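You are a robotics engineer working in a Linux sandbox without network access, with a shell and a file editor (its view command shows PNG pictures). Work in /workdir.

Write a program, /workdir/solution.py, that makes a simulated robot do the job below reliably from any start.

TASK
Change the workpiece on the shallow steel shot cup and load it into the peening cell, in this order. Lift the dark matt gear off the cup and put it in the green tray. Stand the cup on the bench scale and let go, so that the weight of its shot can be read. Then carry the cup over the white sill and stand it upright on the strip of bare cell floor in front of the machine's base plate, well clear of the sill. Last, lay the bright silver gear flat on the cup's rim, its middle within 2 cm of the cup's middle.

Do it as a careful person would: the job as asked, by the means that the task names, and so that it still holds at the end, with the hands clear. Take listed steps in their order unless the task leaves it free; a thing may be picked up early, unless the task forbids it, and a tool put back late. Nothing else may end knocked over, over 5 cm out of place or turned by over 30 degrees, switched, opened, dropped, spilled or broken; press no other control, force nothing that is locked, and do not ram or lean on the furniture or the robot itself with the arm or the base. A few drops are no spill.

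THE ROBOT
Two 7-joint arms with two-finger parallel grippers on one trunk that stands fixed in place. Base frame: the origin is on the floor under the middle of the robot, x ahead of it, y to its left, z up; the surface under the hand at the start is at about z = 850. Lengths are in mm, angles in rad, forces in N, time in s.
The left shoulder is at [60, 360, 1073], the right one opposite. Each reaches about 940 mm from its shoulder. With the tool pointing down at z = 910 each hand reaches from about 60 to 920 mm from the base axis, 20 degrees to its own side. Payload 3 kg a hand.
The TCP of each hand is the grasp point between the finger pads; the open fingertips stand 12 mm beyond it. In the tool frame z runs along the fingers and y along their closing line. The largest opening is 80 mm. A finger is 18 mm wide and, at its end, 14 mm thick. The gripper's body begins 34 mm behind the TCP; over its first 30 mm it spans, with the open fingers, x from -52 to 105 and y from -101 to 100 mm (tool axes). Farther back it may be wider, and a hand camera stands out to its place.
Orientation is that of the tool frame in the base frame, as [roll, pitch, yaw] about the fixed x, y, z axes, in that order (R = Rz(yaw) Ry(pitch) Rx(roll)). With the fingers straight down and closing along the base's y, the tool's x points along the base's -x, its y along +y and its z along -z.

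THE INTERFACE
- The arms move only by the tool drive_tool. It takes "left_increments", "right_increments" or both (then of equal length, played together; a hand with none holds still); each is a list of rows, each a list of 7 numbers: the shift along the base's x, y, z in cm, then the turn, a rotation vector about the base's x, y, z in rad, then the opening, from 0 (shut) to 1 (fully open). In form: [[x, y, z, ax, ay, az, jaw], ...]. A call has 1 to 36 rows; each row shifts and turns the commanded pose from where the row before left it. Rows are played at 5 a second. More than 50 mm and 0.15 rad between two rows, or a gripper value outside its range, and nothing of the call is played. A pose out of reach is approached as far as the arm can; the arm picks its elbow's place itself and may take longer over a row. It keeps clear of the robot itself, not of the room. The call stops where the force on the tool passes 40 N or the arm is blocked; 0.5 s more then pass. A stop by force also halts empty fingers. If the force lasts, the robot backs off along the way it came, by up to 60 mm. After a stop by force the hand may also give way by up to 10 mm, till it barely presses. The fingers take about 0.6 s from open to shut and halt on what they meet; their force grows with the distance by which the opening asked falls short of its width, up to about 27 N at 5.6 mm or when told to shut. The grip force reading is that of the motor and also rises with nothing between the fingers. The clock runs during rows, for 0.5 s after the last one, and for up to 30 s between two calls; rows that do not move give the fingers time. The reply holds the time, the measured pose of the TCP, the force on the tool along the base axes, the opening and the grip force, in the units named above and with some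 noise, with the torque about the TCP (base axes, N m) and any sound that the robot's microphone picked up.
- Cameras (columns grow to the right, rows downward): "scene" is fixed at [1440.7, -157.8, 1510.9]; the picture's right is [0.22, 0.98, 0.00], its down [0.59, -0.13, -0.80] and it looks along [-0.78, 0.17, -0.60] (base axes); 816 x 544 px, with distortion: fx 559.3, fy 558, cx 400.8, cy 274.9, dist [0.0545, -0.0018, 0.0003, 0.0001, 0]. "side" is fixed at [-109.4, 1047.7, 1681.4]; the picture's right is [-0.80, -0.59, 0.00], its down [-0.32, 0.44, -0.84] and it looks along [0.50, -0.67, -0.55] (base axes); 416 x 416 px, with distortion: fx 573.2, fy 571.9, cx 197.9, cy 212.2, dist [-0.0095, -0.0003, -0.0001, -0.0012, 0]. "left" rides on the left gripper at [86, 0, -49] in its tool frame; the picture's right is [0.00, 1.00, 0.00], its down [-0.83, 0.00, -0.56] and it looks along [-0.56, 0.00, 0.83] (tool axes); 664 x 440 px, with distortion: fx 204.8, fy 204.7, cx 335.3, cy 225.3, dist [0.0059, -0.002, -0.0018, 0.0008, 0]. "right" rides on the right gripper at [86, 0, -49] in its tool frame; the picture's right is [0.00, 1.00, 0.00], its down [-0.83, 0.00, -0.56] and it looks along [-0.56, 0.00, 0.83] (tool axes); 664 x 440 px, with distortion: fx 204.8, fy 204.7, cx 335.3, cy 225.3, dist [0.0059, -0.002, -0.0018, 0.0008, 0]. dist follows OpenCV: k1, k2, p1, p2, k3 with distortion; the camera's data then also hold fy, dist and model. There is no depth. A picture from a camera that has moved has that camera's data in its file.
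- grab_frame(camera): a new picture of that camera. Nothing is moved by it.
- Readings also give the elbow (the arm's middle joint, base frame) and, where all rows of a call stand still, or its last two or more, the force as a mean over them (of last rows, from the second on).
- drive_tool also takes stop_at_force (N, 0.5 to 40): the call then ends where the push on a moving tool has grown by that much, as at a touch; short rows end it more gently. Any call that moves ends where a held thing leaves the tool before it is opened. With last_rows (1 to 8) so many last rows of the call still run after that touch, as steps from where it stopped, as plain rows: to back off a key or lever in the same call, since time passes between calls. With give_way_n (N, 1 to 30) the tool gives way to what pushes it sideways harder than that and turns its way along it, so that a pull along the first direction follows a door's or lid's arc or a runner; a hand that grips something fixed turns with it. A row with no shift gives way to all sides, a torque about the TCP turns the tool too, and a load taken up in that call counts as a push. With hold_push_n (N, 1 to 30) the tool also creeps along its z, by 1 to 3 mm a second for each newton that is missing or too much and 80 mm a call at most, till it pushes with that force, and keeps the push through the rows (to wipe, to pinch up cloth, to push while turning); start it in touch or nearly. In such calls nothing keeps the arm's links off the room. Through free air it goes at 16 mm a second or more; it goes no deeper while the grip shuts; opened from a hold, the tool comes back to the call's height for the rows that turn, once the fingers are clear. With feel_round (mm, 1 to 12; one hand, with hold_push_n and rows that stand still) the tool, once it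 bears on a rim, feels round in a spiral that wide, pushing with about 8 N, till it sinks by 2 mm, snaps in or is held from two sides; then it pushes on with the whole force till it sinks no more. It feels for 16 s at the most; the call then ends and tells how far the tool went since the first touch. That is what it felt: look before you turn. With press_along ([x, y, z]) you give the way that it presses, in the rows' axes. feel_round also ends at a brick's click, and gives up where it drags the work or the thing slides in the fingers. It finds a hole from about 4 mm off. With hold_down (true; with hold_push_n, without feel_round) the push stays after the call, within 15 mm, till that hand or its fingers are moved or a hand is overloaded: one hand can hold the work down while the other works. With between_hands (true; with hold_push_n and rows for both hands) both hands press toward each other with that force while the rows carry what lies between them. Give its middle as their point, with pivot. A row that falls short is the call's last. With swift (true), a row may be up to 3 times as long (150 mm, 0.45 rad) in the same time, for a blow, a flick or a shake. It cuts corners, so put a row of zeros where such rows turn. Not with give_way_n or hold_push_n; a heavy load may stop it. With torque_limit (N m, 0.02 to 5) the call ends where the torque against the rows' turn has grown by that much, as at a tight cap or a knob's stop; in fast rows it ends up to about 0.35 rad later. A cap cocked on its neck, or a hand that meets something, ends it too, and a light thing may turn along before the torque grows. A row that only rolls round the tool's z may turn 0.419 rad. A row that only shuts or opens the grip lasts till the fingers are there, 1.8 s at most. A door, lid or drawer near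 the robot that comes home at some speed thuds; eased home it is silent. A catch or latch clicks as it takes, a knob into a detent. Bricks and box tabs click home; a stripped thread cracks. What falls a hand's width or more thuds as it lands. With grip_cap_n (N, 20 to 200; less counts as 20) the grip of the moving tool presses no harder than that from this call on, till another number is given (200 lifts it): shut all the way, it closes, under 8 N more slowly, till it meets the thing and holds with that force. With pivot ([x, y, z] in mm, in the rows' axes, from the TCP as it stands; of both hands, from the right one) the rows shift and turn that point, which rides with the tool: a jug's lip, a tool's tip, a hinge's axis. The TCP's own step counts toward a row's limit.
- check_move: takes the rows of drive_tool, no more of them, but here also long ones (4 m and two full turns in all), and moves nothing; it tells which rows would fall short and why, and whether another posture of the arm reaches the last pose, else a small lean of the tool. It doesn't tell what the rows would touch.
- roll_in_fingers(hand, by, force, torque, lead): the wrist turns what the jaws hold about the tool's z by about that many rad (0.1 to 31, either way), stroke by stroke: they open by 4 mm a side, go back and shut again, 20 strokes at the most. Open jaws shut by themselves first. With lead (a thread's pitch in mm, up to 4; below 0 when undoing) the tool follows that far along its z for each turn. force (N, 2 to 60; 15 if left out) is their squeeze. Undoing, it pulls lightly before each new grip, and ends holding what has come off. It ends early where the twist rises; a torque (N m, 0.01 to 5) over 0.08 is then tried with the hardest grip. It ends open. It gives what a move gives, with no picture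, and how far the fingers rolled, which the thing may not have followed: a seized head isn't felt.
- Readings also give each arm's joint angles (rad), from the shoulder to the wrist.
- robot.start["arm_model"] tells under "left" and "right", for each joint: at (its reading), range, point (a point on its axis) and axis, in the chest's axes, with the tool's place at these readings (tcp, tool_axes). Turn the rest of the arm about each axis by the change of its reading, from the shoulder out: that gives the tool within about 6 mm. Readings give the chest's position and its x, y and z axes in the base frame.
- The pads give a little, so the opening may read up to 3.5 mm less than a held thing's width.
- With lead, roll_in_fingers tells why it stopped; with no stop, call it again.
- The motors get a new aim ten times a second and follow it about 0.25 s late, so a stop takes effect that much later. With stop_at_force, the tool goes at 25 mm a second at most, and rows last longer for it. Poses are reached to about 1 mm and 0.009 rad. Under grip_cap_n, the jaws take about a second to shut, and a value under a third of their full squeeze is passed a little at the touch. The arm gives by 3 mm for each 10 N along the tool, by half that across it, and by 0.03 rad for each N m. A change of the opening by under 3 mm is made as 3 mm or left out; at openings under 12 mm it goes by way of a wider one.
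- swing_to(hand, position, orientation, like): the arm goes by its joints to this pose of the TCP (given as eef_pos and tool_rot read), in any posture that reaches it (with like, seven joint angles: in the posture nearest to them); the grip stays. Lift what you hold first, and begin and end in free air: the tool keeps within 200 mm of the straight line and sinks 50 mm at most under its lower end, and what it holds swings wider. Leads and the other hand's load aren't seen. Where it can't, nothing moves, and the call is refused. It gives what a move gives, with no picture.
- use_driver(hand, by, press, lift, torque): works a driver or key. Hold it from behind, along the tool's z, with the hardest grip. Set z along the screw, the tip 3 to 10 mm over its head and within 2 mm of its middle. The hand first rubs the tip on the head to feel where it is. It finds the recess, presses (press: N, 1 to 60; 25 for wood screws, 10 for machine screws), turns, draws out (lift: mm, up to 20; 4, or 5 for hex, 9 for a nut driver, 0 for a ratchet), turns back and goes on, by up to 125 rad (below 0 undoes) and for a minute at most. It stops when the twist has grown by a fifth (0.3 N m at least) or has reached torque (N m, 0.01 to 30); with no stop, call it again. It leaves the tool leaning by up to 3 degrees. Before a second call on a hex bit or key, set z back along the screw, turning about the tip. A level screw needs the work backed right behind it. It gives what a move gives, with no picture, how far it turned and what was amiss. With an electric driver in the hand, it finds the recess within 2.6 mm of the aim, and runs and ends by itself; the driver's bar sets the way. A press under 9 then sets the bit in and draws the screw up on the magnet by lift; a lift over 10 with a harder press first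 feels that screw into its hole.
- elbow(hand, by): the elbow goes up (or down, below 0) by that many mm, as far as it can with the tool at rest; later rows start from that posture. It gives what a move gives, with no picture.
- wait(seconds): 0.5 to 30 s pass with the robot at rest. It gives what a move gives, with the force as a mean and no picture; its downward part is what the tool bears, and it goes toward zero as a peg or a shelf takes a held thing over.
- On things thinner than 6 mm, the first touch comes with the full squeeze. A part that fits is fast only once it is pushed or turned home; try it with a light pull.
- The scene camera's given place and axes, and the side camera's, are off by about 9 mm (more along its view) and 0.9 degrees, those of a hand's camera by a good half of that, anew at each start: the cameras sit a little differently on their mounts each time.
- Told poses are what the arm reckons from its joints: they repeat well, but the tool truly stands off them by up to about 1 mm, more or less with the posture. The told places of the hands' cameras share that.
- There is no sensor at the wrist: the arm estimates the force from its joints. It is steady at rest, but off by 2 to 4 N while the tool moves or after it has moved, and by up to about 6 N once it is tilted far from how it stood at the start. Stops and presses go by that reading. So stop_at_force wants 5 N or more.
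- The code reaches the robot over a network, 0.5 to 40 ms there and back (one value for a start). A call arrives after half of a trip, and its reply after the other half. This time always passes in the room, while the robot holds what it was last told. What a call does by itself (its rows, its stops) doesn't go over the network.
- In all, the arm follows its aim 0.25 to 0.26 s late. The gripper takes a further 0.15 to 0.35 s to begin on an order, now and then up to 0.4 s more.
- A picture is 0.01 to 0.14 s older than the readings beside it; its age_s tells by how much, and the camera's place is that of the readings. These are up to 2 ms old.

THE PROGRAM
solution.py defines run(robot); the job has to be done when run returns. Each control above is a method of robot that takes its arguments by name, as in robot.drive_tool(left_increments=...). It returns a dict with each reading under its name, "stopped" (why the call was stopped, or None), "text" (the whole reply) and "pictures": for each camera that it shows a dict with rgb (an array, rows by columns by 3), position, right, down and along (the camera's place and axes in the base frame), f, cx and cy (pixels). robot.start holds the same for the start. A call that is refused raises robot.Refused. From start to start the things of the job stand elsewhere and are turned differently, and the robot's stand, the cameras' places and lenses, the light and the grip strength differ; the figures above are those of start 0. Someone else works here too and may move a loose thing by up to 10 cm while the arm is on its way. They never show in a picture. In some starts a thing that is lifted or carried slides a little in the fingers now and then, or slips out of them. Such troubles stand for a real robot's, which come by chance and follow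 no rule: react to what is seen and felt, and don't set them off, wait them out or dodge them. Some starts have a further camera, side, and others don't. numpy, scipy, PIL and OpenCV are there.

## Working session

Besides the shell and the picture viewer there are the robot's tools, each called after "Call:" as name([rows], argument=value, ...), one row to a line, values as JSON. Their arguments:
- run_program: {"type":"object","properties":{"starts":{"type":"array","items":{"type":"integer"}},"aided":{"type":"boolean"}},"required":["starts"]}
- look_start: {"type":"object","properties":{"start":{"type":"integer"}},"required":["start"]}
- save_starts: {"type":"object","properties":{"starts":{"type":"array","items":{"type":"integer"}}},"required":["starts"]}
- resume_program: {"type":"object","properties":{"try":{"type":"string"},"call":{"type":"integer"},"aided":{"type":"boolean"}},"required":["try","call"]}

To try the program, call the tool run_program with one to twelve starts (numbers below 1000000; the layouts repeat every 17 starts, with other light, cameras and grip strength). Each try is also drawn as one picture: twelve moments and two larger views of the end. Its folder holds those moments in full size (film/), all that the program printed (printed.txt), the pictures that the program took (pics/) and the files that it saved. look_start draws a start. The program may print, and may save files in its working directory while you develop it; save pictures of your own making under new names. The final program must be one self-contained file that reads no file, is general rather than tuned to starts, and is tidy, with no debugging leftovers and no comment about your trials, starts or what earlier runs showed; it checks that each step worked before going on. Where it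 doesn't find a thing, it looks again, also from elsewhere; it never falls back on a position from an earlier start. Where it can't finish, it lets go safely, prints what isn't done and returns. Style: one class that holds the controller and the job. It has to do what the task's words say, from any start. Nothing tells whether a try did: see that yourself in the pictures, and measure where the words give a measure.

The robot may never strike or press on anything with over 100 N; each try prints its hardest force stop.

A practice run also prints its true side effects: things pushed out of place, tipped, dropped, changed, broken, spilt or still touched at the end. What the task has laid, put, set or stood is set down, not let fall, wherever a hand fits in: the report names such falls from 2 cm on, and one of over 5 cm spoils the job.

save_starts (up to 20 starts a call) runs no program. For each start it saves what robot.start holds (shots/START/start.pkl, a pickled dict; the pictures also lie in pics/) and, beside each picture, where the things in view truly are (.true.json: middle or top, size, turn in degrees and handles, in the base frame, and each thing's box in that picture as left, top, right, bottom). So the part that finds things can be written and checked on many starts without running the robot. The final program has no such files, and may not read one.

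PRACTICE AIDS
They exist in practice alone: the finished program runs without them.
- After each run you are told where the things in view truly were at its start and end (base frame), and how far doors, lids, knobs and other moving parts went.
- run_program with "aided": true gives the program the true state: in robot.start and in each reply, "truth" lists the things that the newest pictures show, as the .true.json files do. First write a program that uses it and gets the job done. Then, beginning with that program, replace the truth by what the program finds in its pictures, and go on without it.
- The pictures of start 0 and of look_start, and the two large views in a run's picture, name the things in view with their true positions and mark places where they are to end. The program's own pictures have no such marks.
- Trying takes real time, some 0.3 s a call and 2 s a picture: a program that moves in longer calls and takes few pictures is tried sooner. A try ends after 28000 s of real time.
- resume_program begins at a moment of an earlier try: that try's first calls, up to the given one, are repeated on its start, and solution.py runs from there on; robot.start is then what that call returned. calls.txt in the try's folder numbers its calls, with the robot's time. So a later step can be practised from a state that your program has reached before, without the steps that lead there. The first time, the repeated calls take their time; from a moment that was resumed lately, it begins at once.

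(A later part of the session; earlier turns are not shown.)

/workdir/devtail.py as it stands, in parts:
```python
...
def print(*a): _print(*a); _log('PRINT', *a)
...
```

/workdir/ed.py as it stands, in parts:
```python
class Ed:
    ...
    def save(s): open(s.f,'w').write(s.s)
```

Call:
run_program(starts=[120,121,122,123,124,125,126,127,128,129,130,131])

```text
start 120: the program ran to its end; ended at 185 s after 122 calls; force stops 0; side effects: none; picture: runs/019_start120/film.png
truly, at the start (base frame, mm): matt gear middle [450.0, -32.0, 869.0], turned -90.0 degrees; finished parts tray top [379.0, -175.0, 853.0], turned -155.0 degrees; shot cup middle [450.0, -32.0, 857.0], turned -90.0 degrees; bench scale middle [359.0, 134.0, 859.0], turned -162.0 degrees; cell floor top [828.0, -20.0, 850.0], turned -90.0 degrees; bright gear middle [291.0, -323.0, 855.0], turned 136.0 degrees; bearing ring middle [538.0, 117.0, 860.0], turned -81.0 degrees; bearing ring middle [537.0, 194.0, 860.0], turned -90.0 degrees; raw parts tray middle [565.0, 108.0, 861.0], turned -90.0 degrees; bearing ring middle [538.0, 45.0, 860.0], turned -72.0 degrees; nail brush middle [550.0, 328.0, 867.0], turned -10.0 degrees; pressure knob middle [555.0, 450.0, 993.0], turned to 240.0 degrees (shut 0.0, open 320.0); pressure gauge needle middle [520.0, 448.0, 960.0], turned to 162.0 degrees (shut 0.0, open 270.0); bench scale tare button middle [280.0, 198.0, 869.0], slid to -0.0 (shut 0.0, open 2.0); finished parts tray middle [379.0, -175.0, 861.0], turned -155.0 degrees; air valve lever middle [555.0, 537.0, 977.0], turned to 90.0 degrees (shut 0.0, open 90.0)
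truly, at the end (base frame, mm): matt gear middle [381.0, -177.0, 859.0], turned -71.0 degrees; finished parts tray top [379.0, -175.0, 853.0], turned -155.0 degrees; shot cup middle [819.0, -259.0, 857.0], turned 2.0 degrees; bench scale middle [359.0, 134.0, 859.0], turned -162.0 degrees; cell floor top [828.0, -20.0, 850.0], turned -90.0 degrees; bright gear middle [820.0, -260.0, 869.0], turned -84.0 degrees; air valve lever middle [555.0, 537.0, 977.0], turned to 90.0 degrees (shut 0.0, open 90.0); pressure knob middle [555.0, 450.0, 993.0], turned to 240.0 degrees (shut 0.0, open 320.0); test disc middle [567.0, -735.0, 856.0], turned -93.0 degrees; test disc middle [603.0, -686.0, 856.0], turned -105.0 degrees; test disc tray middle [585.0, -760.0, 859.0], turned -90.0 degrees; test disc middle [567.0, -833.0, 856.0], turned -69.0 degrees; test disc middle [603.0, -784.0, 856.0], turned -81.0 degrees
truly, parts that move: pressure knob turns from 0 (shut) to 320 (open) degrees: 240 at the start, 240 to 240 on the way, 240 at the end; pressure gauge needle turns from 0 (shut) to 270 (open) degrees: 162 at the start, 162 to 162 on the way, 162 at the end; bench scale tare button slides from 0 (shut) to 2 (open) mm: -0 at the start, -0 to -0 on the way, -0 at the end; air valve lever turns from 0 (shut) to 90 (open) degrees: 90 at the start, 90 to 90 on the way, 90 at the end; start button slides from 0 (shut) to 4 (open) mm: -0 at the start, -0 to -0 on the way, -0 at the end; main switch turns from 0 (shut) to 90 (open) degrees: 90 at the start, 90 to 90 on the way, 90 at the end; spindle chuck turns from 0 (shut) to 360 (open) degrees: 0 at the start, 0 to 0 on the way, 0 at the end; near chamber shell slides from 44 (shut) to 0 (open) mm: 0 at the start, 0 to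 0 on the way, 0 at the end
Trying again: the bright gear slipped out of the fingers.
The job is done.

start 121: the program ran to its end; ended at 164 s after 112 calls; force stops 0; side effects: none; picture: runs/019_start121/film.png
truly, at the start (base frame, mm): matt gear middle [500.0, -112.0, 869.0], turned -90.0 degrees; finished parts tray top [525.0, -331.0, 853.0], turned -13.0 degrees; shot cup middle [500.0, -112.0, 857.0], turned -90.0 degrees; bench scale middle [397.0, 102.0, 859.0], turned 165.0 degrees; cell floor top [878.0, 30.0, 850.0], turned -90.0 degrees; bright gear middle [477.0, -210.0, 855.0], turned 180.0 degrees; finished parts tray middle [525.0, -331.0, 861.0], turned -13.0 degrees; nail brush middle [600.0, 248.0, 867.0], turned -10.0 degrees; bearing ring middle [587.0, 114.0, 860.0], turned -90.0 degrees; bearing ring middle [588.0, 37.0, 860.0], turned -81.0 degrees; raw parts tray middle [615.0, 28.0, 861.0], turned -90.0 degrees; bearing ring middle [588.0, -35.0, 860.0], turned -72.0 degrees; pressure knob middle [605.0, 500.0, 993.0], turned to 240.0 degrees (shut 0.0, open 320.0); bench scale tare button middle [366.0, 199.0, 869.0], slid to -0.0 (shut 0.0, open 2.0); pressure gauge needle middle [570.0, 498.0, 960.0], turned to 162.0 degrees (shut 0.0, open 270.0); test disc middle [653.0, -636.0, 856.0], turned -105.0 degrees
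truly, at the end (base frame, mm): matt gear middle [526.0, -332.0, 859.0], turned -141.0 degrees; finished parts tray top [525.0, -331.0, 853.0], turned -13.0 degrees; shot cup middle [853.0, -222.0, 857.0], turned 10.0 degrees; bench scale middle [397.0, 102.0, 859.0], turned 165.0 degrees; cell floor top [878.0, 30.0, 850.0], turned -90.0 degrees; bright gear middle [853.0, -222.0, 869.0], turned -116.0 degrees; air valve lever middle [605.0, 587.0, 977.0], turned to 90.0 degrees (shut 0.0, open 90.0); pressure knob middle [605.0, 500.0, 993.0], turned to 240.0 degrees (shut 0.0, open 320.0); test disc middle [617.0, -685.0, 856.0], turned -93.0 degrees
truly, parts that move: pressure knob turns from 0 (shut) to 320 (open) degrees: 240 at the start, 240 to 240 on the way, 240 at the end; bench scale tare button slides from 0 (shut) to 2 (open) mm: -0 at the start, -0 to -0 on the way, -0 at the end; pressure gauge needle turns from 0 (shut) to 270 (open) degrees: 162 at the start, 162 to 162 on the way, 162 at the end; air valve lever turns from 0 (shut) to 90 (open) degrees: 90 at the start, 90 to 90 on the way, 90 at the end; start button slides from 0 (shut) to 4 (open) mm: -0 at the start, -0 to -0 on the way, -0 at the end; spindle chuck turns from 0 (shut) to 360 (open) degrees: 0 at the start, 0 to 0 on the way, 0 at the end; main switch turns from 0 (shut) to 90 (open) degrees: 90 at the start, 90 to 90 on the way, 90 at the end; near chamber shell slides from 44 (shut) to 0 (open) mm: 0 at the start, 0 to 0 on the way, 0 at the end
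The job is done.

start 122: the program ran to its end; ended at 187 s after 118 calls; force stops 0; side effects: none; picture: runs/019_start122/film.png
truly, at the start (base frame, mm): matt gear middle [500.0, -204.0, 869.0], turned -90.0 degrees; finished parts tray top [515.0, -469.0, 853.0], turned 156.0 degrees; shot cup middle [500.0, -204.0, 857.0], turned -90.0 degrees; bench scale middle [401.0, 149.0, 859.0], turned 115.0 degrees; cell floor top [878.0, 30.0, 850.0], turned -90.0 degrees; bright gear middle [338.0, -292.0, 855.0], turned 85.0 degrees; bearing ring middle [587.0, 22.0, 860.0], turned -90.0 degrees; finished parts tray middle [515.0, -469.0, 861.0], turned 156.0 degrees; raw parts tray middle [615.0, -64.0, 861.0], turned -90.0 degrees; bearing ring middle [588.0, -55.0, 860.0], turned -81.0 degrees; nail brush middle [600.0, 156.0, 867.0], turned -10.0 degrees; bearing ring middle [588.0, -127.0, 860.0], turned -72.0 degrees; test disc middle [653.0, -636.0, 856.0], turned -105.0 degrees; bench scale tare button middle [455.0, 235.0, 869.0], slid to -0.0 (shut 0.0, open 2.0); test disc middle [617.0, -685.0, 856.0], turned -93.0 degrees; test disc tray middle [635.0, -710.0, 859.0], turned -90.0 degrees
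truly, at the end (base frame, mm): matt gear middle [514.0, -472.0, 859.0], turned -89.0 degrees; finished parts tray top [515.0, -469.0, 853.0], turned 155.0 degrees; shot cup middle [856.0, -214.0, 857.0], turned 30.0 degrees; bench scale middle [401.0, 149.0, 859.0], turned 115.0 degrees; cell floor top [878.0, 30.0, 850.0], turned -90.0 degrees; bright gear middle [856.0, -214.0, 869.0], turned -147.0 degrees; air valve lever middle [605.0, 587.0, 977.0], turned to 90.0 degrees (shut 0.0, open 90.0); pressure knob middle [605.0, 500.0, 993.0], turned to 240.0 degrees (shut 0.0, open 320.0); finished parts tray middle [515.0, -469.0, 861.0], turned 155.0 degrees; test disc middle [617.0, -685.0, 856.0], turned -93.0 degrees
truly, parts that move: bench scale tare button slides from 0 (shut) to 2 (open) mm: -0 at the start, -0 to -0 on the way, -0 at the end; pressure knob turns from 0 (shut) to 320 (open) degrees: 240 at the start, 240 to 240 on the way, 240 at the end; air valve lever turns from 0 (shut) to 90 (open) degrees: 90 at the start, 90 to 90 on the way, 90 at the end; pressure gauge needle turns from 0 (shut) to 270 (open) degrees: 162 at the start, 162 to 162 on the way, 162 at the end; start button slides from 0 (shut) to 4 (open) mm: -0 at the start, -0 to -0 on the way, -0 at the end; main switch turns from 0 (shut) to 90 (open) degrees: 90 at the start, 90 to 90 on the way, 90 at the end; spindle chuck turns from 0 (shut) to 360 (open) degrees: 0 at the start, 0 to 0 on the way, 0 at the end; near chamber shell slides from 44 (shut) to 0 (open) mm: 0 at the start, 0 to 0 on the way, 0 at the end
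Trying again: the cup slipped out of the fingers.
The job is done.

start 123: the program ran to its end; ended at 164 s after 112 calls; force stops 0; side effects: none; picture: runs/019_start123/film.png
truly, at the start (base frame, mm): matt gear middle [450.0, -289.0, 869.0], turned -90.0 degrees; finished parts tray top [468.0, -485.0, 853.0], turned -173.0 degrees; shot cup middle [450.0, -289.0, 857.0], turned -90.0 degrees; bench scale middle [368.0, -120.0, 859.0], turned -98.0 degrees; cell floor top [828.0, -20.0, 850.0], turned -90.0 degrees; bright gear middle [444.0, -598.0, 855.0], turned -66.0 degrees; bearing ring middle [537.0, -63.0, 860.0], turned -90.0 degrees; nail brush middle [550.0, 71.0, 867.0], turned -10.0 degrees; bearing ring middle [538.0, -140.0, 860.0], turned -81.0 degrees; raw parts tray middle [565.0, -149.0, 861.0], turned -90.0 degrees; bearing ring middle [538.0, -212.0, 860.0], turned -72.0 degrees; finished parts tray middle [468.0, -485.0, 861.0], turned -173.0 degrees; bench scale tare button middle [275.0, -162.0, 869.0], slid to -0.0 (shut 0.0, open 2.0); near chamber shell middle [1009.0, 105.0, 937.0], slid to 0.0 (shut 44.0, open 0.0)
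truly, at the end (base frame, mm): matt gear middle [467.0, -488.0, 859.0], turned -83.0 degrees; finished parts tray top [468.0, -485.0, 853.0], turned -173.0 degrees; shot cup middle [811.0, -280.0, 857.0], turned 3.0 degrees; bench scale middle [368.0, -120.0, 859.0], turned -98.0 degrees; cell floor top [828.0, -20.0, 850.0], turned -90.0 degrees; bright gear middle [811.0, -280.0, 869.0], turned -68.0 degrees; air valve lever middle [555.0, 537.0, 977.0], turned to 90.0 degrees (shut 0.0, open 90.0); pressure knob middle [555.0, 450.0, 993.0], turned to 240.0 degrees (shut 0.0, open 320.0); finished parts tray middle [468.0, -485.0, 861.0], turned -173.0 degrees; test disc middle [567.0, -735.0, 856.0], turned -93.0 degrees; test disc middle [603.0, -686.0, 856.0], turned -105.0 degrees; test disc tray middle [585.0, -760.0, 859.0], turned -90.0 degrees; test disc middle [567.0, -833.0, 856.0], turned -69.0 degrees; test disc middle [603.0, -784.0, 856.0], turned -81.0 degrees
truly, parts that move: bench scale tare button slides from 0 (shut) to 2 (open) mm: -0 at the start, -0 to -0 on the way, -0 at the end; near chamber shell slides from 44 (shut) to 0 (open) mm: 0 at the start, 0 to 0 on the way, 0 at the end; pressure knob turns from 0 (shut) to 320 (open) degrees: 240 at the start, 240 to 240 on the way, 240 at the end; air valve lever turns from 0 (shut) to 90 (open) degrees: 90 at the start, 90 to 90 on the way, 90 at the end; pressure gauge needle turns from 0 (shut) to 270 (open) degrees: 162 at the start, 162 to 162 on the way, 162 at the end; start button slides from 0 (shut) to 4 (open) mm: -0 at the start, -0 to -0 on the way, -0 at the end; stop button slides from 0 (shut) to 4 (open) mm: -0 at the start, -0 to -0 on the way, -0 at the end; main switch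 turns from 0 (shut) to 90 (open) degrees: 90 at the start, 90 to 90 on the way, 90 at the end
The job is done.

start 124: the program ran to its end; ended at 182 s after 122 calls; force stops 0; side effects: none; picture: runs/019_start124/film.png
truly, at the start (base frame, mm): matt gear middle [398.0, 10.0, 869.0], turned -90.0 degrees; finished parts tray top [460.0, -161.0, 853.0], turned 68.0 degrees; shot cup middle [398.0, 10.0, 857.0], turned -90.0 degrees; bench scale middle [328.0, 207.0, 859.0], turned 8.0 degrees; cell floor top [828.0, 80.0, 850.0], turned -90.0 degrees; bright gear middle [306.0, -205.0, 855.0], turned 27.0 degrees; finished parts tray middle [460.0, -161.0, 861.0], turned 68.0 degrees; bearing ring middle [485.0, 236.0, 860.0], turned -90.0 degrees; raw parts tray middle [513.0, 150.0, 861.0], turned -90.0 degrees; bearing ring middle [486.0, 159.0, 860.0], turned -81.0 degrees; nail brush middle [498.0, 370.0, 867.0], turned -10.0 degrees; bearing ring middle [486.0, 87.0, 860.0], turned -72.0 degrees; bench scale tare button middle [394.0, 129.0, 869.0], slid to -0.0 (shut 0.0, open 2.0); pressure knob middle [555.0, 550.0, 993.0], turned to 240.0 degrees (shut 0.0, open 320.0); air valve lever middle [555.0, 637.0, 977.0], turned to 90.0 degrees (shut 0.0, open 90.0); near chamber shell middle [1009.0, 205.0, 937.0], slid to 0.0 (shut 44.0, open 0.0)
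truly, at the end (base frame, mm): matt gear middle [461.0, -162.0, 859.0], turned -28.0 degrees; finished parts tray top [460.0, -161.0, 853.0], turned 68.0 degrees; shot cup middle [813.0, -189.0, 857.0], turned -91.0 degrees; bench scale middle [328.0, 207.0, 859.0], turned 8.0 degrees; cell floor top [828.0, 80.0, 850.0], turned -90.0 degrees; bright gear middle [814.0, -189.0, 869.0], turned 155.0 degrees; pressure gauge needle middle [520.0, 548.0, 960.0], turned to 162.0 degrees (shut 0.0, open 270.0); air valve lever middle [555.0, 637.0, 977.0], turned to 90.0 degrees (shut 0.0, open 90.0); pressure knob middle [555.0, 550.0, 993.0], turned to 240.0 degrees (shut 0.0, open 320.0); test disc middle [567.0, -635.0, 856.0], turned -93.0 degrees; test disc middle [567.0, -733.0, 856.0], turned -69.0 degrees; test disc tray middle [585.0, -660.0, 859.0], turned -90.0 degrees; test disc middle [603.0, -684.0, 856.0], turned -81.0 degrees; test disc middle [603.0, -586.0, 856.0], turned -105.0 degrees; nail brush middle [498.0, 370.0, 867.0], turned -10.0 degrees
truly, parts that move: bench scale tare button slides from 0 (shut) to 2 (open) mm: -0 at the start, -0 to -0 on the way, -0 at the end; pressure knob turns from 0 (shut) to 320 (open) degrees: 240 at the start, 240 to 240 on the way, 240 at the end; air valve lever turns from 0 (shut) to 90 (open) degrees: 90 at the start, 90 to 90 on the way, 90 at the end; near chamber shell slides from 44 (shut) to 0 (open) mm: 0 at the start, 0 to 0 on the way, 0 at the end; pressure gauge needle turns from 0 (shut) to 270 (open) degrees: 162 at the start, 162 to 162 on the way, 162 at the end; spindle chuck turns from 0 (shut) to 360 (open) degrees: 0 at the start, 0 to 0 on the way, 0 at the end; start button slides from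 0 (shut) to 4 (open) mm: -0 at the start, -0 to -0 on the way, -0 at the end; main switch turns from 0 (shut) to 90 (open) degrees: 90 at the start, 90 to 90 on the way, 90 at the end
Trying again: the bright gear slipped out of the fingers.
The job is done.

start 125: the program ran to its end; ended at 169 s after 113 calls; force stops 0; side effects: none; picture: runs/019_start125/film.png
truly, at the start (base frame, mm): matt gear middle [450.0, 156.0, 869.0], turned -90.0 degrees; finished parts tray top [494.0, 52.0, 853.0], turned -5.0 degrees; shot cup middle [450.0, 156.0, 857.0], turned -90.0 degrees; bench scale middle [355.0, 327.0, 859.0], turned -83.0 degrees; cell floor top [828.0, 380.0, 850.0], turned -90.0 degrees; bright gear middle [332.0, -165.0, 855.0], turned -60.0 degrees; nail brush middle [550.0, 516.0, 867.0], turned -10.0 degrees; bearing ring middle [537.0, 382.0, 860.0], turned -90.0 degrees; finished parts tray middle [494.0, 52.0, 861.0], turned -5.0 degrees; bearing ring middle [538.0, 305.0, 860.0], turned -81.0 degrees; raw parts tray middle [565.0, 296.0, 861.0], turned -90.0 degrees; bearing ring middle [538.0, 233.0, 860.0], turned -72.0 degrees; bench scale tare button middle [277.0, 262.0, 869.0], slid to -0.0 (shut 0.0, open 2.0); pressure knob middle [555.0, 850.0, 993.0], turned to 240.0 degrees (shut 0.0, open 320.0); test disc middle [603.0, -286.0, 856.0], turned -105.0 degrees; test disc middle [567.0, -335.0, 856.0], turned -93.0 degrees
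truly, at the end (base frame, mm): matt gear middle [494.0, 52.0, 859.0], turned -87.0 degrees; finished parts tray top [494.0, 52.0, 853.0], turned -5.0 degrees; shot cup middle [812.0, 360.0, 857.0], turned -139.0 degrees; bench scale middle [355.0, 327.0, 859.0], turned -83.0 degrees; cell floor top [828.0, 380.0, 850.0], turned -90.0 degrees; bright gear middle [813.0, 361.0, 869.0], turned -46.0 degrees; pressure knob middle [555.0, 850.0, 993.0], turned to 240.0 degrees (shut 0.0, open 320.0); nail brush middle [550.0, 516.0, 867.0], turned -10.0 degrees; rubber stamp middle [580.0, -750.0, 889.0], turned -82.0 degrees; reject tray middle [580.0, -600.0, 865.0], turned -90.0 degrees; matt ring middle [590.0, -565.0, 860.0], turned -90.0 degrees; air valve lever middle [555.0, 937.0, 977.0], turned to 90.0 degrees (shut 0.0, open 90.0); test disc middle [567.0, -433.0, 856.0], turned -69.0 degrees
truly, parts that move: bench scale tare button slides from 0 (shut) to 2 (open) mm: -0 at the start, -0 to -0 on the way, -0 at the end; pressure knob turns from 0 (shut) to 320 (open) degrees: 240 at the start, 240 to 240 on the way, 240 at the end; start button slides from 0 (shut) to 4 (open) mm: -0 at the start, -0 to -0 on the way, -0 at the end; near chamber shell slides from 44 (shut) to 0 (open) mm: 0 at the start, 0 to 0 on the way, 0 at the end; spindle chuck turns from 0 (shut) to 360 (open) degrees: 0 at the start, 0 to 0 on the way, 0 at the end; air valve lever turns from 0 (shut) to 90 (open) degrees: 90 at the start, 90 to 90 on the way, 90 at the end
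The job is done.

start 126: the program ran to its end; ended at 173 s after 118 calls; force stops 0; side effects: none; picture: runs/019_start126/film.png
truly, at the start (base frame, mm): matt gear middle [450.0, -44.0, 869.0], turned -90.0 degrees; finished parts tray top [536.0, -396.0, 853.0], turned -124.0 degrees; shot cup middle [450.0, -44.0, 857.0], turned -90.0 degrees; bench scale middle [369.0, 189.0, 859.0], turned 173.0 degrees; cell floor top [828.0, 80.0, 850.0], turned -90.0 degrees; bright gear middle [461.0, -185.0, 855.0], turned -54.0 degrees; finished parts tray middle [536.0, -396.0, 861.0], turned -124.0 degrees; bearing ring middle [537.0, 182.0, 860.0], turned -90.0 degrees; nail brush middle [550.0, 316.0, 867.0], turned -10.0 degrees; bearing ring middle [538.0, 105.0, 860.0], turned -81.0 degrees; raw parts tray middle [565.0, 96.0, 861.0], turned -90.0 degrees; bearing ring middle [538.0, 33.0, 860.0], turned -72.0 degrees; bench scale tare button middle [324.0, 281.0, 869.0], slid to -0.0 (shut 0.0, open 2.0); pressure knob middle [555.0, 550.0, 993.0], turned to 240.0 degrees (shut 0.0, open 320.0); test disc middle [603.0, -586.0, 856.0], turned -105.0 degrees; test disc middle [567.0, -635.0, 856.0], turned -93.0 degrees
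truly, at the end (base frame, mm): matt gear middle [537.0, -397.0, 859.0], turned -121.0 degrees; finished parts tray top [536.0, -396.0, 853.0], turned -124.0 degrees; shot cup middle [809.0, -182.0, 857.0], turned -80.0 degrees; bench scale middle [369.0, 189.0, 859.0], turned 173.0 degrees; cell floor top [828.0, 80.0, 850.0], turned -90.0 degrees; bright gear middle [810.0, -182.0, 869.0], turned -51.0 degrees; air valve lever middle [555.0, 637.0, 977.0], turned to 90.0 degrees (shut 0.0, open 90.0); pressure knob middle [555.0, 550.0, 993.0], turned to 240.0 degrees (shut 0.0, open 320.0); test disc middle [567.0, -635.0, 856.0], turned -93.0 degrees; test disc middle [567.0, -733.0, 856.0], turned -69.0 degrees; test disc tray middle [585.0, -660.0, 859.0], turned -90.0 degrees; test disc middle [603.0, -684.0, 856.0], turned -81.0 degrees; test disc middle [603.0, -586.0, 856.0], turned -105.0 degrees
truly, parts that move: bench scale tare button slides from 0 (shut) to 2 (open) mm: -0 at the start, -0 to -0 on the way, -0 at the end; pressure knob turns from 0 (shut) to 320 (open) degrees: 240 at the start, 240 to 240 on the way, 240 at the end; air valve lever turns from 0 (shut) to 90 (open) degrees: 90 at the start, 90 to 90 on the way, 90 at the end; pressure gauge needle turns from 0 (shut) to 270 (open) degrees: 162 at the start, 162 to 162 on the way, 162 at the end; start button slides from 0 (shut) to 4 (open) mm: -0 at the start, -0 to -0 on the way, -0 at the end; main switch turns from 0 (shut) to 90 (open) degrees: 90 at the start, 90 to 90 on the way, 90 at the end; stop button slides from 0 (shut) to 4 (open) mm: -0 at the start, -0 to -0 on the way, -0 at the end; spindle chuck turns from 0 (shut) to 360 (open) degrees: 0 at the start, 0 to 0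 on the way, 0 at the end
Trying again: the bright gear seems to have been moved.
The job is done.

start 127: the program ran to its end; ended at 167 s after 107 calls; force stops 0; side effects: none; picture: runs/019_start127/film.png
truly, at the start (base frame, mm): matt gear middle [450.0, -100.0, 869.0], turned -90.0 degrees; finished parts tray top [536.0, -379.0, 853.0], turned 95.0 degrees; shot cup middle [450.0, -100.0, 857.0], turned -90.0 degrees; bench scale middle [356.0, 183.0, 859.0], turned 103.0 degrees; cell floor top [828.0, 30.0, 850.0], turned -90.0 degrees; bright gear middle [326.0, -316.0, 855.0], turned 1.0 degrees; finished parts tray middle [536.0, -379.0, 861.0], turned 95.0 degrees; bearing ring middle [538.0, 49.0, 860.0], turned -81.0 degrees; bearing ring middle [538.0, -23.0, 860.0], turned -72.0 degrees; bearing ring middle [537.0, 126.0, 860.0], turned -90.0 degrees; bench scale tare button middle [428.0, 256.0, 869.0], slid to -0.0 (shut 0.0, open 2.0); raw parts tray middle [565.0, 40.0, 861.0], turned -90.0 degrees; nail brush middle [550.0, 260.0, 867.0], turned -10.0 degrees
truly, at the end (base frame, mm): matt gear middle [535.0, -380.0, 859.0], turned -143.0 degrees; finished parts tray top [536.0, -379.0, 853.0], turned 95.0 degrees; shot cup middle [806.0, -219.0, 857.0], turned 76.0 degrees; bench scale middle [356.0, 183.0, 859.0], turned 103.0 degrees; cell floor top [828.0, 30.0, 850.0], turned -90.0 degrees; bright gear middle [806.0, -218.0, 869.0], turned 142.0 degrees; air valve lever middle [555.0, 587.0, 977.0], turned to 90.0 degrees (shut 0.0, open 90.0); pressure gauge needle middle [520.0, 498.0, 960.0], turned to 162.0 degrees (shut 0.0, open 270.0); pressure knob middle [555.0, 500.0, 993.0], turned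 to 240.0 degrees (shut 0.0, open 320.0); test disc middle [567.0, -685.0, 856.0], turned -93.0 degrees; test disc tray middle [585.0, -710.0, 859.0], turned -90.0 degrees; test disc middle [603.0, -636.0, 856.0], turned -105.0 degrees; test disc middle [567.0, -783.0, 856.0], turned -69.0 degrees; test disc middle [603.0, -734.0, 856.0], turned -81.0 degrees
truly, parts that move: bench scale tare button slides from 0 (shut) to 2 (open) mm: -0 at the start, -0 to -0 on the way, -0 at the end; pressure knob turns from 0 (shut) to 320 (open) degrees: 240 at the start, 240 to 240 on the way, 240 at the end; pressure gauge needle turns from 0 (shut) to 270 (open) degrees: 162 at the start, 162 to 162 on the way, 162 at the end; air valve lever turns from 0 (shut) to 90 (open) degrees: 90 at the start, 90 to 90 on the way, 90 at the end; start button slides from 0 (shut) to 4 (open) mm: -0 at the start, -0 to -0 on the way, -0 at the end; main switch turns from 0 (shut) to 90 (open) degrees: 90 at the start, 90 to 90 on the way, 90 at the end; spindle chuck turns from 0 (shut) to 360 (open) degrees: 0 at the start, 0 to 0 on the way, 0 at the end; near chamber shell slides from 44 (shut) to 0 (open) mm: 0 at the start, 0 to 0 on the way, 0 at the end
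The job is done.

start 128: the program ran to its end; ended at 166 s after 110 calls; force stops 0; side effects: none; picture: runs/019_start128/film.png
truly, at the start (base frame, mm): matt gear middle [436.0, -40.0, 869.0], turned -90.0 degrees; finished parts tray top [380.0, -338.0, 853.0], turned -85.0 degrees; shot cup middle [436.0, -40.0, 857.0], turned -90.0 degrees; bench scale middle [386.0, 130.0, 859.0], turned 0.0 degrees; cell floor top [878.0, 30.0, 850.0], turned -90.0 degrees; bright gear middle [336.0, -55.0, 855.0], turned -18.0 degrees; finished parts tray middle [380.0, -338.0, 861.0], turned -85.0 degrees; raw parts tray middle [551.0, 100.0, 861.0], turned -90.0 degrees; bearing ring middle [523.0, 186.0, 860.0], turned -90.0 degrees; bearing ring middle [524.0, 109.0, 860.0], turned -81.0 degrees; nail brush middle [536.0, 320.0, 867.0], turned -10.0 degrees; bearing ring middle [524.0, 37.0, 860.0], turned -72.0 degrees; test disc middle [653.0, -636.0, 856.0], turned -105.0 degrees; pressure knob middle [605.0, 500.0, 993.0], turned to 240.0 degrees (shut 0.0, open 320.0); bench scale tare button middle [441.0, 44.0, 869.0], slid to -0.0 (shut 0.0, open 2.0); test disc middle [617.0, -685.0, 856.0], turned -93.0 degrees
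truly, at the end (base frame, mm): matt gear middle [378.0, -340.0, 859.0], turned -126.0 degrees; finished parts tray top [380.0, -338.0, 853.0], turned -85.0 degrees; shot cup middle [865.0, -234.0, 857.0], turned 10.0 degrees; bench scale middle [386.0, 130.0, 859.0], turned 0.0 degrees; cell floor top [878.0, 30.0, 850.0], turned -90.0 degrees; bright gear middle [865.0, -235.0, 869.0], turned -22.0 degrees; air valve lever middle [605.0, 587.0, 977.0], turned to 90.0 degrees (shut 0.0, open 90.0); pressure gauge needle middle [570.0, 498.0, 960.0], turned to 162.0 degrees (shut 0.0, open 270.0); pressure knob middle [605.0, 500.0, 993.0], turned to 240.0 degrees (shut 0.0, open 320.0); finished parts tray middle [380.0, -338.0, 861.0], turned -85.0 degrees; test disc middle [617.0, -685.0, 856.0], turned -93.0 degrees
truly, parts that move: pressure knob turns from 0 (shut) to 320 (open) degrees: 240 at the start, 240 to 240 on the way, 240 at the end; bench scale tare button slides from 0 (shut) to 2 (open) mm: -0 at the start, -0 to -0 on the way, -0 at the end; pressure gauge needle turns from 0 (shut) to 270 (open) degrees: 162 at the start, 162 to 162 on the way, 162 at the end; air valve lever turns from 0 (shut) to 90 (open) degrees: 90 at the start, 90 to 90 on the way, 90 at the end; spindle chuck turns from 0 (shut) to 360 (open) degrees: 0 at the start, 0 to 0 on the way, 0 at the end; main switch turns from 0 (shut) to 90 (open) degrees: 90 at the start, 90 to 90 on the way, 90 at the end; near chamber shell slides from 44 (shut) to 0 (open) mm: 0 at the start, 0 to 0 on the way, 0 at the end
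The job is done.

start 129: the program ran to its end; ended at 169 s after 113 calls; force stops 0; side effects: none; picture: runs/019_start129/film.png
truly, at the start (base frame, mm): matt gear middle [450.0, -82.0, 869.0], turned -90.0 degrees; finished parts tray top [406.0, -342.0, 853.0], turned -93.0 degrees; shot cup middle [450.0, -82.0, 857.0], turned -90.0 degrees; bench scale middle [363.0, 158.0, 859.0], turned 158.0 degrees; cell floor top [828.0, 30.0, 850.0], turned -90.0 degrees; bright gear middle [282.0, -78.0, 855.0], turned 77.0 degrees; bearing ring middle [537.0, 144.0, 860.0], turned -90.0 degrees; bearing ring middle [538.0, 67.0, 860.0], turned -81.0 degrees; finished parts tray middle [406.0, -342.0, 861.0], turned -93.0 degrees; nail brush middle [550.0, 278.0, 867.0], turned -10.0 degrees; raw parts tray middle [565.0, 58.0, 861.0], turned -90.0 degrees; bearing ring middle [538.0, -5.0, 860.0], turned -72.0 degrees; bench scale tare button middle [344.0, 258.0, 869.0], slid to -0.0 (shut 0.0, open 2.0); test disc middle [603.0, -636.0, 856.0], turned -105.0 degrees; pressure knob middle [555.0, 500.0, 993.0], turned to 240.0 degrees (shut 0.0, open 320.0); test disc middle [567.0, -685.0, 856.0], turned -93.0 degrees
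truly, at the end (base frame, mm): matt gear middle [405.0, -345.0, 859.0], turned -132.0 degrees; finished parts tray top [406.0, -342.0, 853.0], turned -93.0 degrees; shot cup middle [804.0, -241.0, 857.0], turned 38.0 degrees; bench scale middle [363.0, 158.0, 859.0], turned 158.0 degrees; cell floor top [828.0, 30.0, 850.0], turned -90.0 degrees; bright gear middle [804.0, -241.0, 869.0], turned 75.0 degrees; air valve lever middle [555.0, 587.0, 977.0], turned to 90.0 degrees (shut 0.0, open 90.0); pressure knob middle [555.0, 500.0, 993.0], turned to 240.0 degrees (shut 0.0, open 320.0); test disc middle [567.0, -685.0, 856.0], turned -93.0 degrees; test disc tray middle [585.0, -710.0, 859.0], turned -90.0 degrees; test disc middle [567.0, -783.0, 856.0], turned -69.0 degrees; test disc middle [603.0, -636.0, 856.0], turned -105.0 degrees; test disc middle [603.0, -734.0, 856.0], turned -81.0 degrees; finished parts tray middle [406.0, -342.0, 861.0], turned -93.0 degrees
truly, parts that move: bench scale tare button slides from 0 (shut) to 2 (open) mm: -0 at the start, -0 to -0 on the way, -0 at the end; pressure knob turns from 0 (shut) to 320 (open) degrees: 240 at the start, 240 to 240 on the way, 240 at the end; air valve lever turns from 0 (shut) to 90 (open) degrees: 90 at the start, 90 to 90 on the way, 90 at the end; pressure gauge needle turns from 0 (shut) to 270 (open) degrees: 162 at the start, 162 to 162 on the way, 162 at the end; spindle chuck turns from 0 (shut) to 360 (open) degrees: 0 at the start, 0 to 0 on the way, 0 at the end; start button slides from 0 (shut) to 4 (open) mm: -0 at the start, -0 to -0 on the way, -0 at the end; main switch turns from 0 (shut) to 90 (open) degrees: 90 at the start, 90 to 90 on the way, 90 at the end; near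 chamber shell slides from 44 (shut) to 0 (open) mm: 0 at the start, 0 to 0 on the way, 0 at the end
The job is done.

start 130: the program ran to its end; ended at 164 s after 108 calls; force stops 0; side effects: none; picture: runs/019_start130/film.png
truly, at the start (base frame, mm): matt gear middle [450.0, -245.0, 869.0], turned -90.0 degrees; finished parts tray top [521.0, -526.0, 853.0], turned 167.0 degrees; shot cup middle [450.0, -245.0, 857.0], turned -90.0 degrees; bench scale middle [375.0, -30.0, 859.0], turned -174.0 degrees; cell floor top [828.0, -20.0, 850.0], turned -90.0 degrees; bright gear middle [328.0, -361.0, 855.0], turned 113.0 degrees; bearing ring middle [537.0, -19.0, 860.0], turned -90.0 degrees; raw parts tray middle [565.0, -105.0, 861.0], turned -90.0 degrees; bearing ring middle [538.0, -96.0, 860.0], turned -81.0 degrees; bearing ring middle [538.0, -168.0, 860.0], turned -72.0 degrees; nail brush middle [550.0, 115.0, 867.0], turned -10.0 degrees; finished parts tray middle [521.0, -526.0, 861.0], turned 167.0 degrees; bench scale tare button middle [311.0, 49.0, 869.0], slid to -0.0 (shut 0.0, open 2.0); test disc middle [603.0, -686.0, 856.0], turned -105.0 degrees; test disc middle [567.0, -735.0, 856.0], turned -93.0 degrees; near chamber shell middle [1009.0, 105.0, 937.0], slid to 0.0 (shut 44.0, open 0.0)
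truly, at the end (base frame, mm): matt gear middle [522.0, -525.0, 859.0], turned -24.0 degrees; finished parts tray top [521.0, -526.0, 853.0], turned 167.0 degrees; shot cup middle [813.0, -272.0, 857.0], turned 3.0 degrees; bench scale middle [375.0, -30.0, 859.0], turned -174.0 degrees; cell floor top [828.0, -20.0, 850.0], turned -90.0 degrees; bright gear middle [814.0, -272.0, 869.0], turned -115.0 degrees; air valve lever middle [555.0, 537.0, 977.0], turned to 90.0 degrees (shut 0.0, open 90.0); pressure knob middle [555.0, 450.0, 993.0], turned to 240.0 degrees (shut 0.0, open 320.0); finished parts tray middle [521.0, -526.0, 861.0], turned 167.0 degrees; test disc middle [567.0, -735.0, 856.0], turned -93.0 degrees; test disc middle [603.0, -686.0, 856.0], turned -105.0 degrees; test disc tray middle [585.0, -760.0, 859.0], turned -90.0 degrees; test disc middle [567.0, -833.0, 856.0], turned -69.0 degrees; test disc middle [603.0, -784.0, 856.0], turned -81.0 degrees
truly, parts that move: bench scale tare button slides from 0 (shut) to 2 (open) mm: -0 at the start, -0 to -0 on the way, -0 at the end; near chamber shell slides from 44 (shut) to 0 (open) mm: 0 at the start, 0 to 0 on the way, 0 at the end; pressure knob turns from 0 (shut) to 320 (open) degrees: 240 at the start, 240 to 240 on the way, 240 at the end; air valve lever turns from 0 (shut) to 90 (open) degrees: 90 at the start, 90 to 90 on the way, 90 at the end; start button slides from 0 (shut) to 4 (open) mm: -0 at the start, -0 to -0 on the way, -0 at the end; main switch turns from 0 (shut) to 90 (open) degrees: 90 at the start, 90 to 90 on the way, 90 at the end; stop button slides from 0 (shut) to 4 (open) mm: -0 at the start, -0 to -0 on the way, -0 at the end; spindle chuck turns from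 0 (shut) to 360 (open) degrees: 0 at the start, 0 to 0 on the way, 0 at the end
The job is done.

start 131: the program ran to its end; ended at 206 s after 144 calls; force stops 0; side effects: none; picture: runs/019_start131/film.png
truly, at the start (base frame, mm): matt gear middle [439.0, -40.0, 869.0], turned -90.0 degrees; finished parts tray top [493.0, -219.0, 853.0], turned -119.0 degrees; shot cup middle [439.0, -40.0, 857.0], turned -90.0 degrees; bench scale middle [389.0, 130.0, 859.0], turned 0.0 degrees; cell floor top [878.0, 30.0, 850.0], turned -90.0 degrees; bright gear middle [358.0, -26.0, 855.0], turned -53.0 degrees; finished parts tray middle [493.0, -219.0, 861.0], turned -119.0 degrees; bearing ring middle [526.0, 186.0, 860.0], turned -90.0 degrees; nail brush middle [539.0, 320.0, 867.0], turned -10.0 degrees; raw parts tray middle [554.0, 100.0, 861.0], turned -90.0 degrees; bearing ring middle [527.0, 109.0, 860.0], turned -81.0 degrees; pressure knob middle [605.0, 500.0, 993.0], turned to 240.0 degrees (shut 0.0, open 320.0); bearing ring middle [527.0, 37.0, 860.0], turned -72.0 degrees; pressure gauge needle middle [570.0, 498.0, 960.0], turned to 162.0 degrees (shut 0.0, open 270.0); bench scale tare button middle [444.0, 44.0, 869.0], slid to -0.0 (shut 0.0, open 2.0); air valve lever middle [605.0, 587.0, 977.0], turned to 90.0 degrees (shut 0.0, open 90.0)
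truly, at the end (base frame, mm): matt gear middle [496.0, -219.0, 859.0], turned -157.0 degrees; finished parts tray top [493.0, -219.0, 853.0], turned -119.0 degrees; shot cup middle [858.0, -231.0, 857.0], turned 19.0 degrees; bench scale middle [389.0, 130.0, 859.0], turned 0.0 degrees; cell floor top [878.0, 30.0, 850.0], turned -90.0 degrees; bright gear middle [857.0, -232.0, 869.0], turned 1.0 degrees; air valve lever middle [605.0, 587.0, 977.0], turned to 90.0 degrees (shut 0.0, open 90.0); pressure knob middle [605.0, 500.0, 993.0], turned to 240.0 degrees (shut 0.0, open 320.0); test disc middle [617.0, -685.0, 856.0], turned -93.0 degrees
truly, parts that move: pressure knob turns from 0 (shut) to 320 (open) degrees: 240 at the start, 240 to 240 on the way, 240 at the end; pressure gauge needle turns from 0 (shut) to 270 (open) degrees: 162 at the start, 162 to 162 on the way, 162 at the end; bench scale tare button slides from 0 (shut) to 2 (open) mm: -0 at the start, -0 to -0 on the way, -0 at the end; air valve lever turns from 0 (shut) to 90 (open) degrees: 90 at the start, 90 to 90 on the way, 90 at the end; spindle chuck turns from 0 (shut) to 360 (open) degrees: 0 at the start, 0 to 0 on the way, 0 at the end; near chamber shell slides from 44 (shut) to 0 (open) mm: 0 at the start, 0 to 0 on the way, 0 at the end; start button slides from 0 (shut) to 4 (open) mm: -0 at the start, -0 to -0 on the way, -0 at the end; main switch turns from 0 (shut) to 90 (open) degrees: 90 at the start, 90 to 90 on the way, 90 at the end
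Trying again: the bright gear slipped out of the fingers.
Trying again: the bright gear slipped out of the fingers.
Trying again: the bright gear slipped out of the fingers.
The job is done.
```

```bash
cd /workdir && cmp solution.py runs/019_start131/solution.py && cmp solution.py core.py && echo "solution.py is the tested file"
grep -nE "open\(|imwrite|truth|pickle|DEV|TODO" solution.py; grep -c "^class " solution.py
for d in runs/019_start*; do echo "$d: $(grep -v '^truly' $d/printed.txt | tr '\n' ' ' | cut -c1-220)"; done
python3 - <<'E'
import glob, json, os
import numpy as np
from PIL import Image, ImageDraw
tiles = []
for d in sorted(glob.glob('/workdir/runs/019_start*')):
    calls = [l.split() for l in open(d + '/calls.txt') if l.strip()]
    k = next(i for i in range(1, len(calls)) if calls[i][3] == 'wait' and calls[i - 1][3] == 'grab_frame')
    f = glob.glob('%s/pics/%03d_*.png' % (d, int(calls[k - 1][0])))[0]
    im = Image.open(f).convert('RGB').crop((122, 40, 542, 400)).resize((350, 300))
    ImageDraw.Draw(im).text((4, 4), '%s  t=%s s' % (d[-8:], calls[k - 1][1]), fill=(255, 255, 0))
    tiles.append(im)
out = Image.new('RGB', (1400, 900))
for i, t in enumerate(tiles):
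    out.paste(t, (350 * (i % 4), 300 * (i // 4)))
out.save('/workdir/v/weighing_019.png')
E
```

```text
solution.py is the tested file
1
runs/019_start120: Trying again: the bright gear slipped out of the fingers. The job is done. 
runs/019_start121: The job is done. 
runs/019_start122: Trying again: the cup slipped out of the fingers. The job is done. 
runs/019_start123: The job is done. 
runs/019_start124: Trying again: the bright gear slipped out of the fingers. The job is done. 
runs/019_start125: The job is done. 
runs/019_start126: Trying again: the bright gear seems to have been moved. The job is done. 
runs/019_start127: The job is done. 
runs/019_start128: The job is done. 
runs/019_start129: The job is done. 
runs/019_start130: The job is done. 
runs/019_start131: Trying again: the bright gear slipped out of the fingers. Trying again: the bright gear slipped out of the fingers. Trying again: the bright gear slipped out of the fingers. The job is done. Traceback (most recent call last):
  File "<stdin>", line 8, in <module>
IndexError: list index out of range
```

View /workdir/runs/019_start131/film.png

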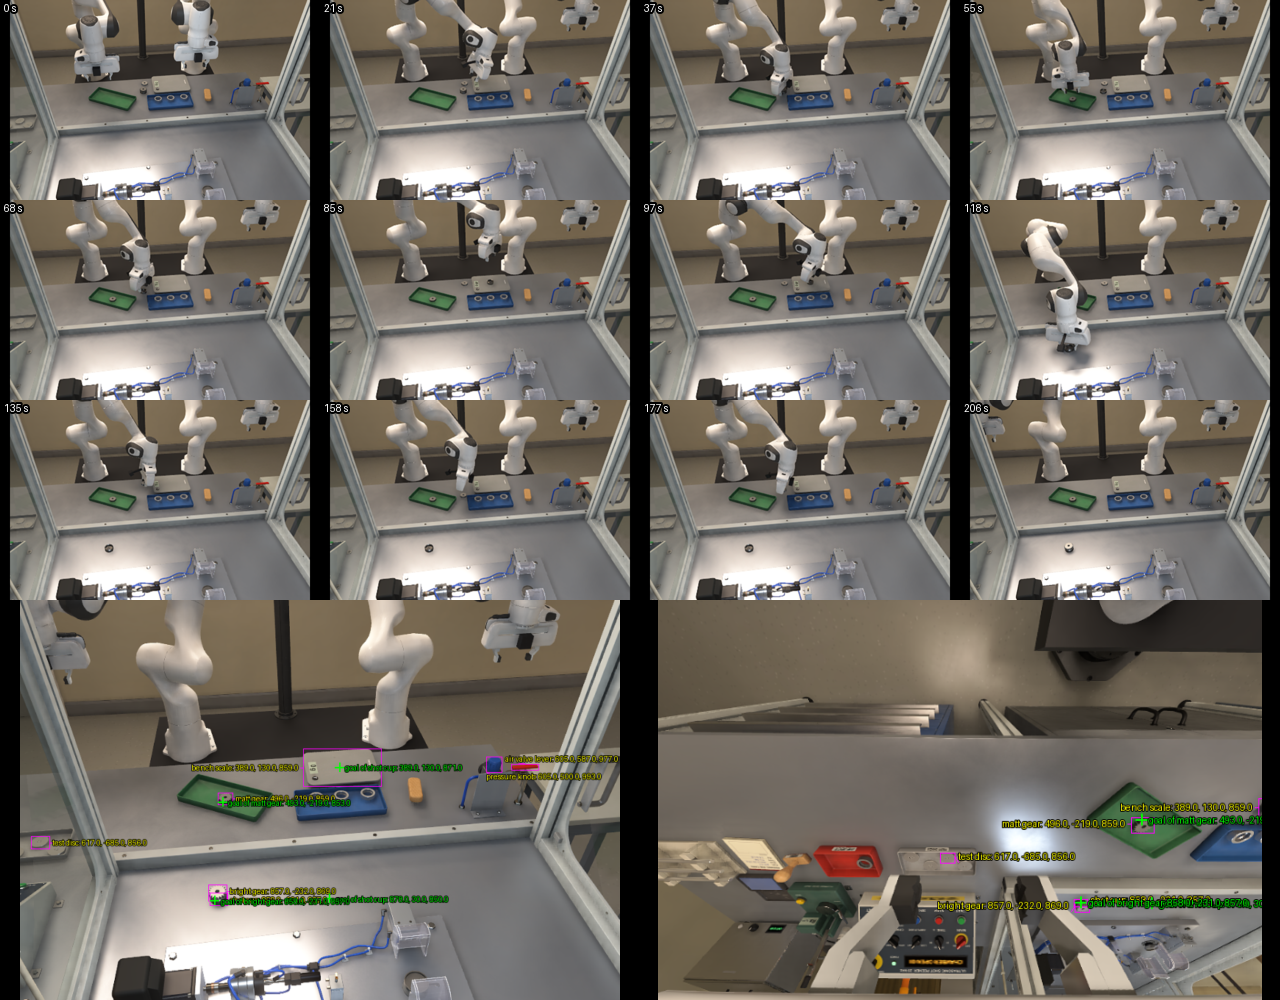

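View /workdir/v/weighing_019.png

```text
The path /workdir/v/weighing_019.png does not exist. Please provide a valid path.
```

```bash
cd /workdir && python3 - <<'E'
import glob, os
from PIL import Image, ImageDraw
tiles = []
for d in sorted(glob.glob('/workdir/runs/019_start*')):
    calls = [l.split() for l in open(d + '/calls.txt') if l.strip()]
    k = next(i for i in range(1, len(calls)) if calls[i][3] == 'wait' and calls[i - 1][3] == 'grab_frame')
    n = int(calls[k - 1][0])
    have = sorted(glob.glob(d + '/pics/*.png'))
    f = [p for p in have if int(os.path.basename(p)[:3]) == n]
    print(d[-8:], 'call', n, 'pictures', len(have), 'found' if f else 'missing; near: %s' % [os.path.basename(p) for p in have if abs(int(os.path.basename(p)[:3]) - n) < 8])
    im = Image.open(f[0]).convert('RGB').crop((122, 40, 542, 400)).resize((350, 300)) if f else Image.new('RGB', (350, 300))
    ImageDraw.Draw(im).text((4, 4), '%s  t=%s s' % (d[-8:], calls[k - 1][1]), fill=(255, 255, 0))
    tiles.append(im)
out = Image.new('RGB', (1400, 900))
for i, t in enumerate(tiles):
    out.paste(t, (350 * (i % 4), 300 * (i // 4)))
out.save('/workdir/v/weighing_019.png')
E
ls runs/019_start120 runs/019_start120/film
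```

```text
start120 call 68 pictures 38 missing; near: ['062_right.png', '066_right.png', '072_right.png']
start121 call 68 pictures 35 missing; near: ['064_right.png', '071_right.png']
start122 call 76 pictures 37 found
start123 call 65 pictures 34 missing; near: ['059_right.png', '067_right.png']
start124 call 65 pictures 36 missing; near: ['058_right.png', '061_right.png', '068_right.png']
start125 call 67 pictures 34 missing; near: ['063_left.png', '069_left.png']
start126 call 67 pictures 38 missing; near: ['061_right.png', '064_right.png', '071_right.png']
start127 call 64 pictures 34 missing; near: ['058_right.png', '061_right.png', '068_right.png']
start128 call 66 pictures 34 missing; near: ['059_right.png', '062_right.png', '069_right.png']
start129 call 68 pictures 35 missing; near: ['064_right.png', '072_right.png']
start130 call 66 pictures 35 missing; near: ['059_right.png', '063_right.png', '069_right.png']
start131 call 66 pictures 40 missing; near: ['062_right.png', '068_right.png']
runs/019_start120:
calls.txt
film
film.png
pics
printed.txt
solution.py

runs/019_start120/film:
00_0s.png
01_14s.png
02_34s.png
03_47s.png
04_64s.png
05_77s.png
06_95s.png
07_108s.png
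08_130s.png
09_147s.png
10_174s.png
11_185s.png
```

```bash
cd /workdir && sed -n 56,78p runs/019_start120/calls.txt | tr '\n' ';'; echo; ls runs/019_start120/pics/*.png | xargs -n1 basename | tr '\n' ' '; echo; python3 - <<'E'
import glob, os
from PIL import Image, ImageDraw
tiles = []
for d in sorted(glob.glob('/workdir/runs/019_start*')):
    calls = [l.split() for l in open(d + '/calls.txt') if l.strip()]
    k = next(i for i in range(1, len(calls)) if calls[i][3] == 'wait' and calls[i - 1][3] == 'grab_frame')
    n = int(calls[k - 1][0])
    f = min(glob.glob(d + '/pics/*.png'), key=lambda p: abs(int(os.path.basename(p)[:3]) - (n + 2)))
    im = Image.open(f).convert('RGB').crop((122, 40, 542, 400)).resize((350, 300))
    ImageDraw.Draw(im).text((4, 4), '%s  %s (weighing wait = call %d)' % (d[-8:], os.path.basename(f), n + 1), fill=(255, 255, 0))
    tiles.append(im)
out = Image.new('RGB', (1400, 900))
for i, t in enumerate(tiles):
    out.paste(t, (350 * (i % 4), 300 * (i // 4)))
out.save('/workdir/v/weighing_019.png')
E
```

```text
56 80.8 s drive_tool;57 82.6 s drive_tool;58 85.2 s drive_tool;59 85.2 s grab_frame;60 86.6 s drive_tool;61 89.8 s drive_tool;62 90.8 s wait;63 91.9 s drive_tool;64 93.5 s drive_tool;65 95.0 s drive_tool;66 95.0 s grab_frame;67 97.0 s drive_tool;68 97.1 s grab_frame;69 100.7 s wait;70 102.6 s drive_tool;71 102.6 s grab_frame;72 104.2 s drive_tool;73 105.6 s drive_tool;74 105.6 s grab_frame;75 107.9 s drive_tool;76 108.9 s drive_tool;77 110.2 s drive_tool;78 112.7 s drive_tool;
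000_left.png 000_right.png 000_scene.png 000_side.png 002_left.png 003_right.png 005_left.png 006_right.png 009_left.png 010_right.png 013_left.png 014_right.png 018_right.png 021_right.png 023_right.png 026_right.png 028_right.png 031_right.png 034_right.png 045_right.png 055_right.png 057_right.png 060_right.png 062_right.png 066_right.png 072_right.png 081_right.png 083_right.png 087_right.png 090_right.png 110_right.png 112_right.png 116_right.png 124_right.png 127_right.png 135_right.png 137_right.png 145_right.png 
```

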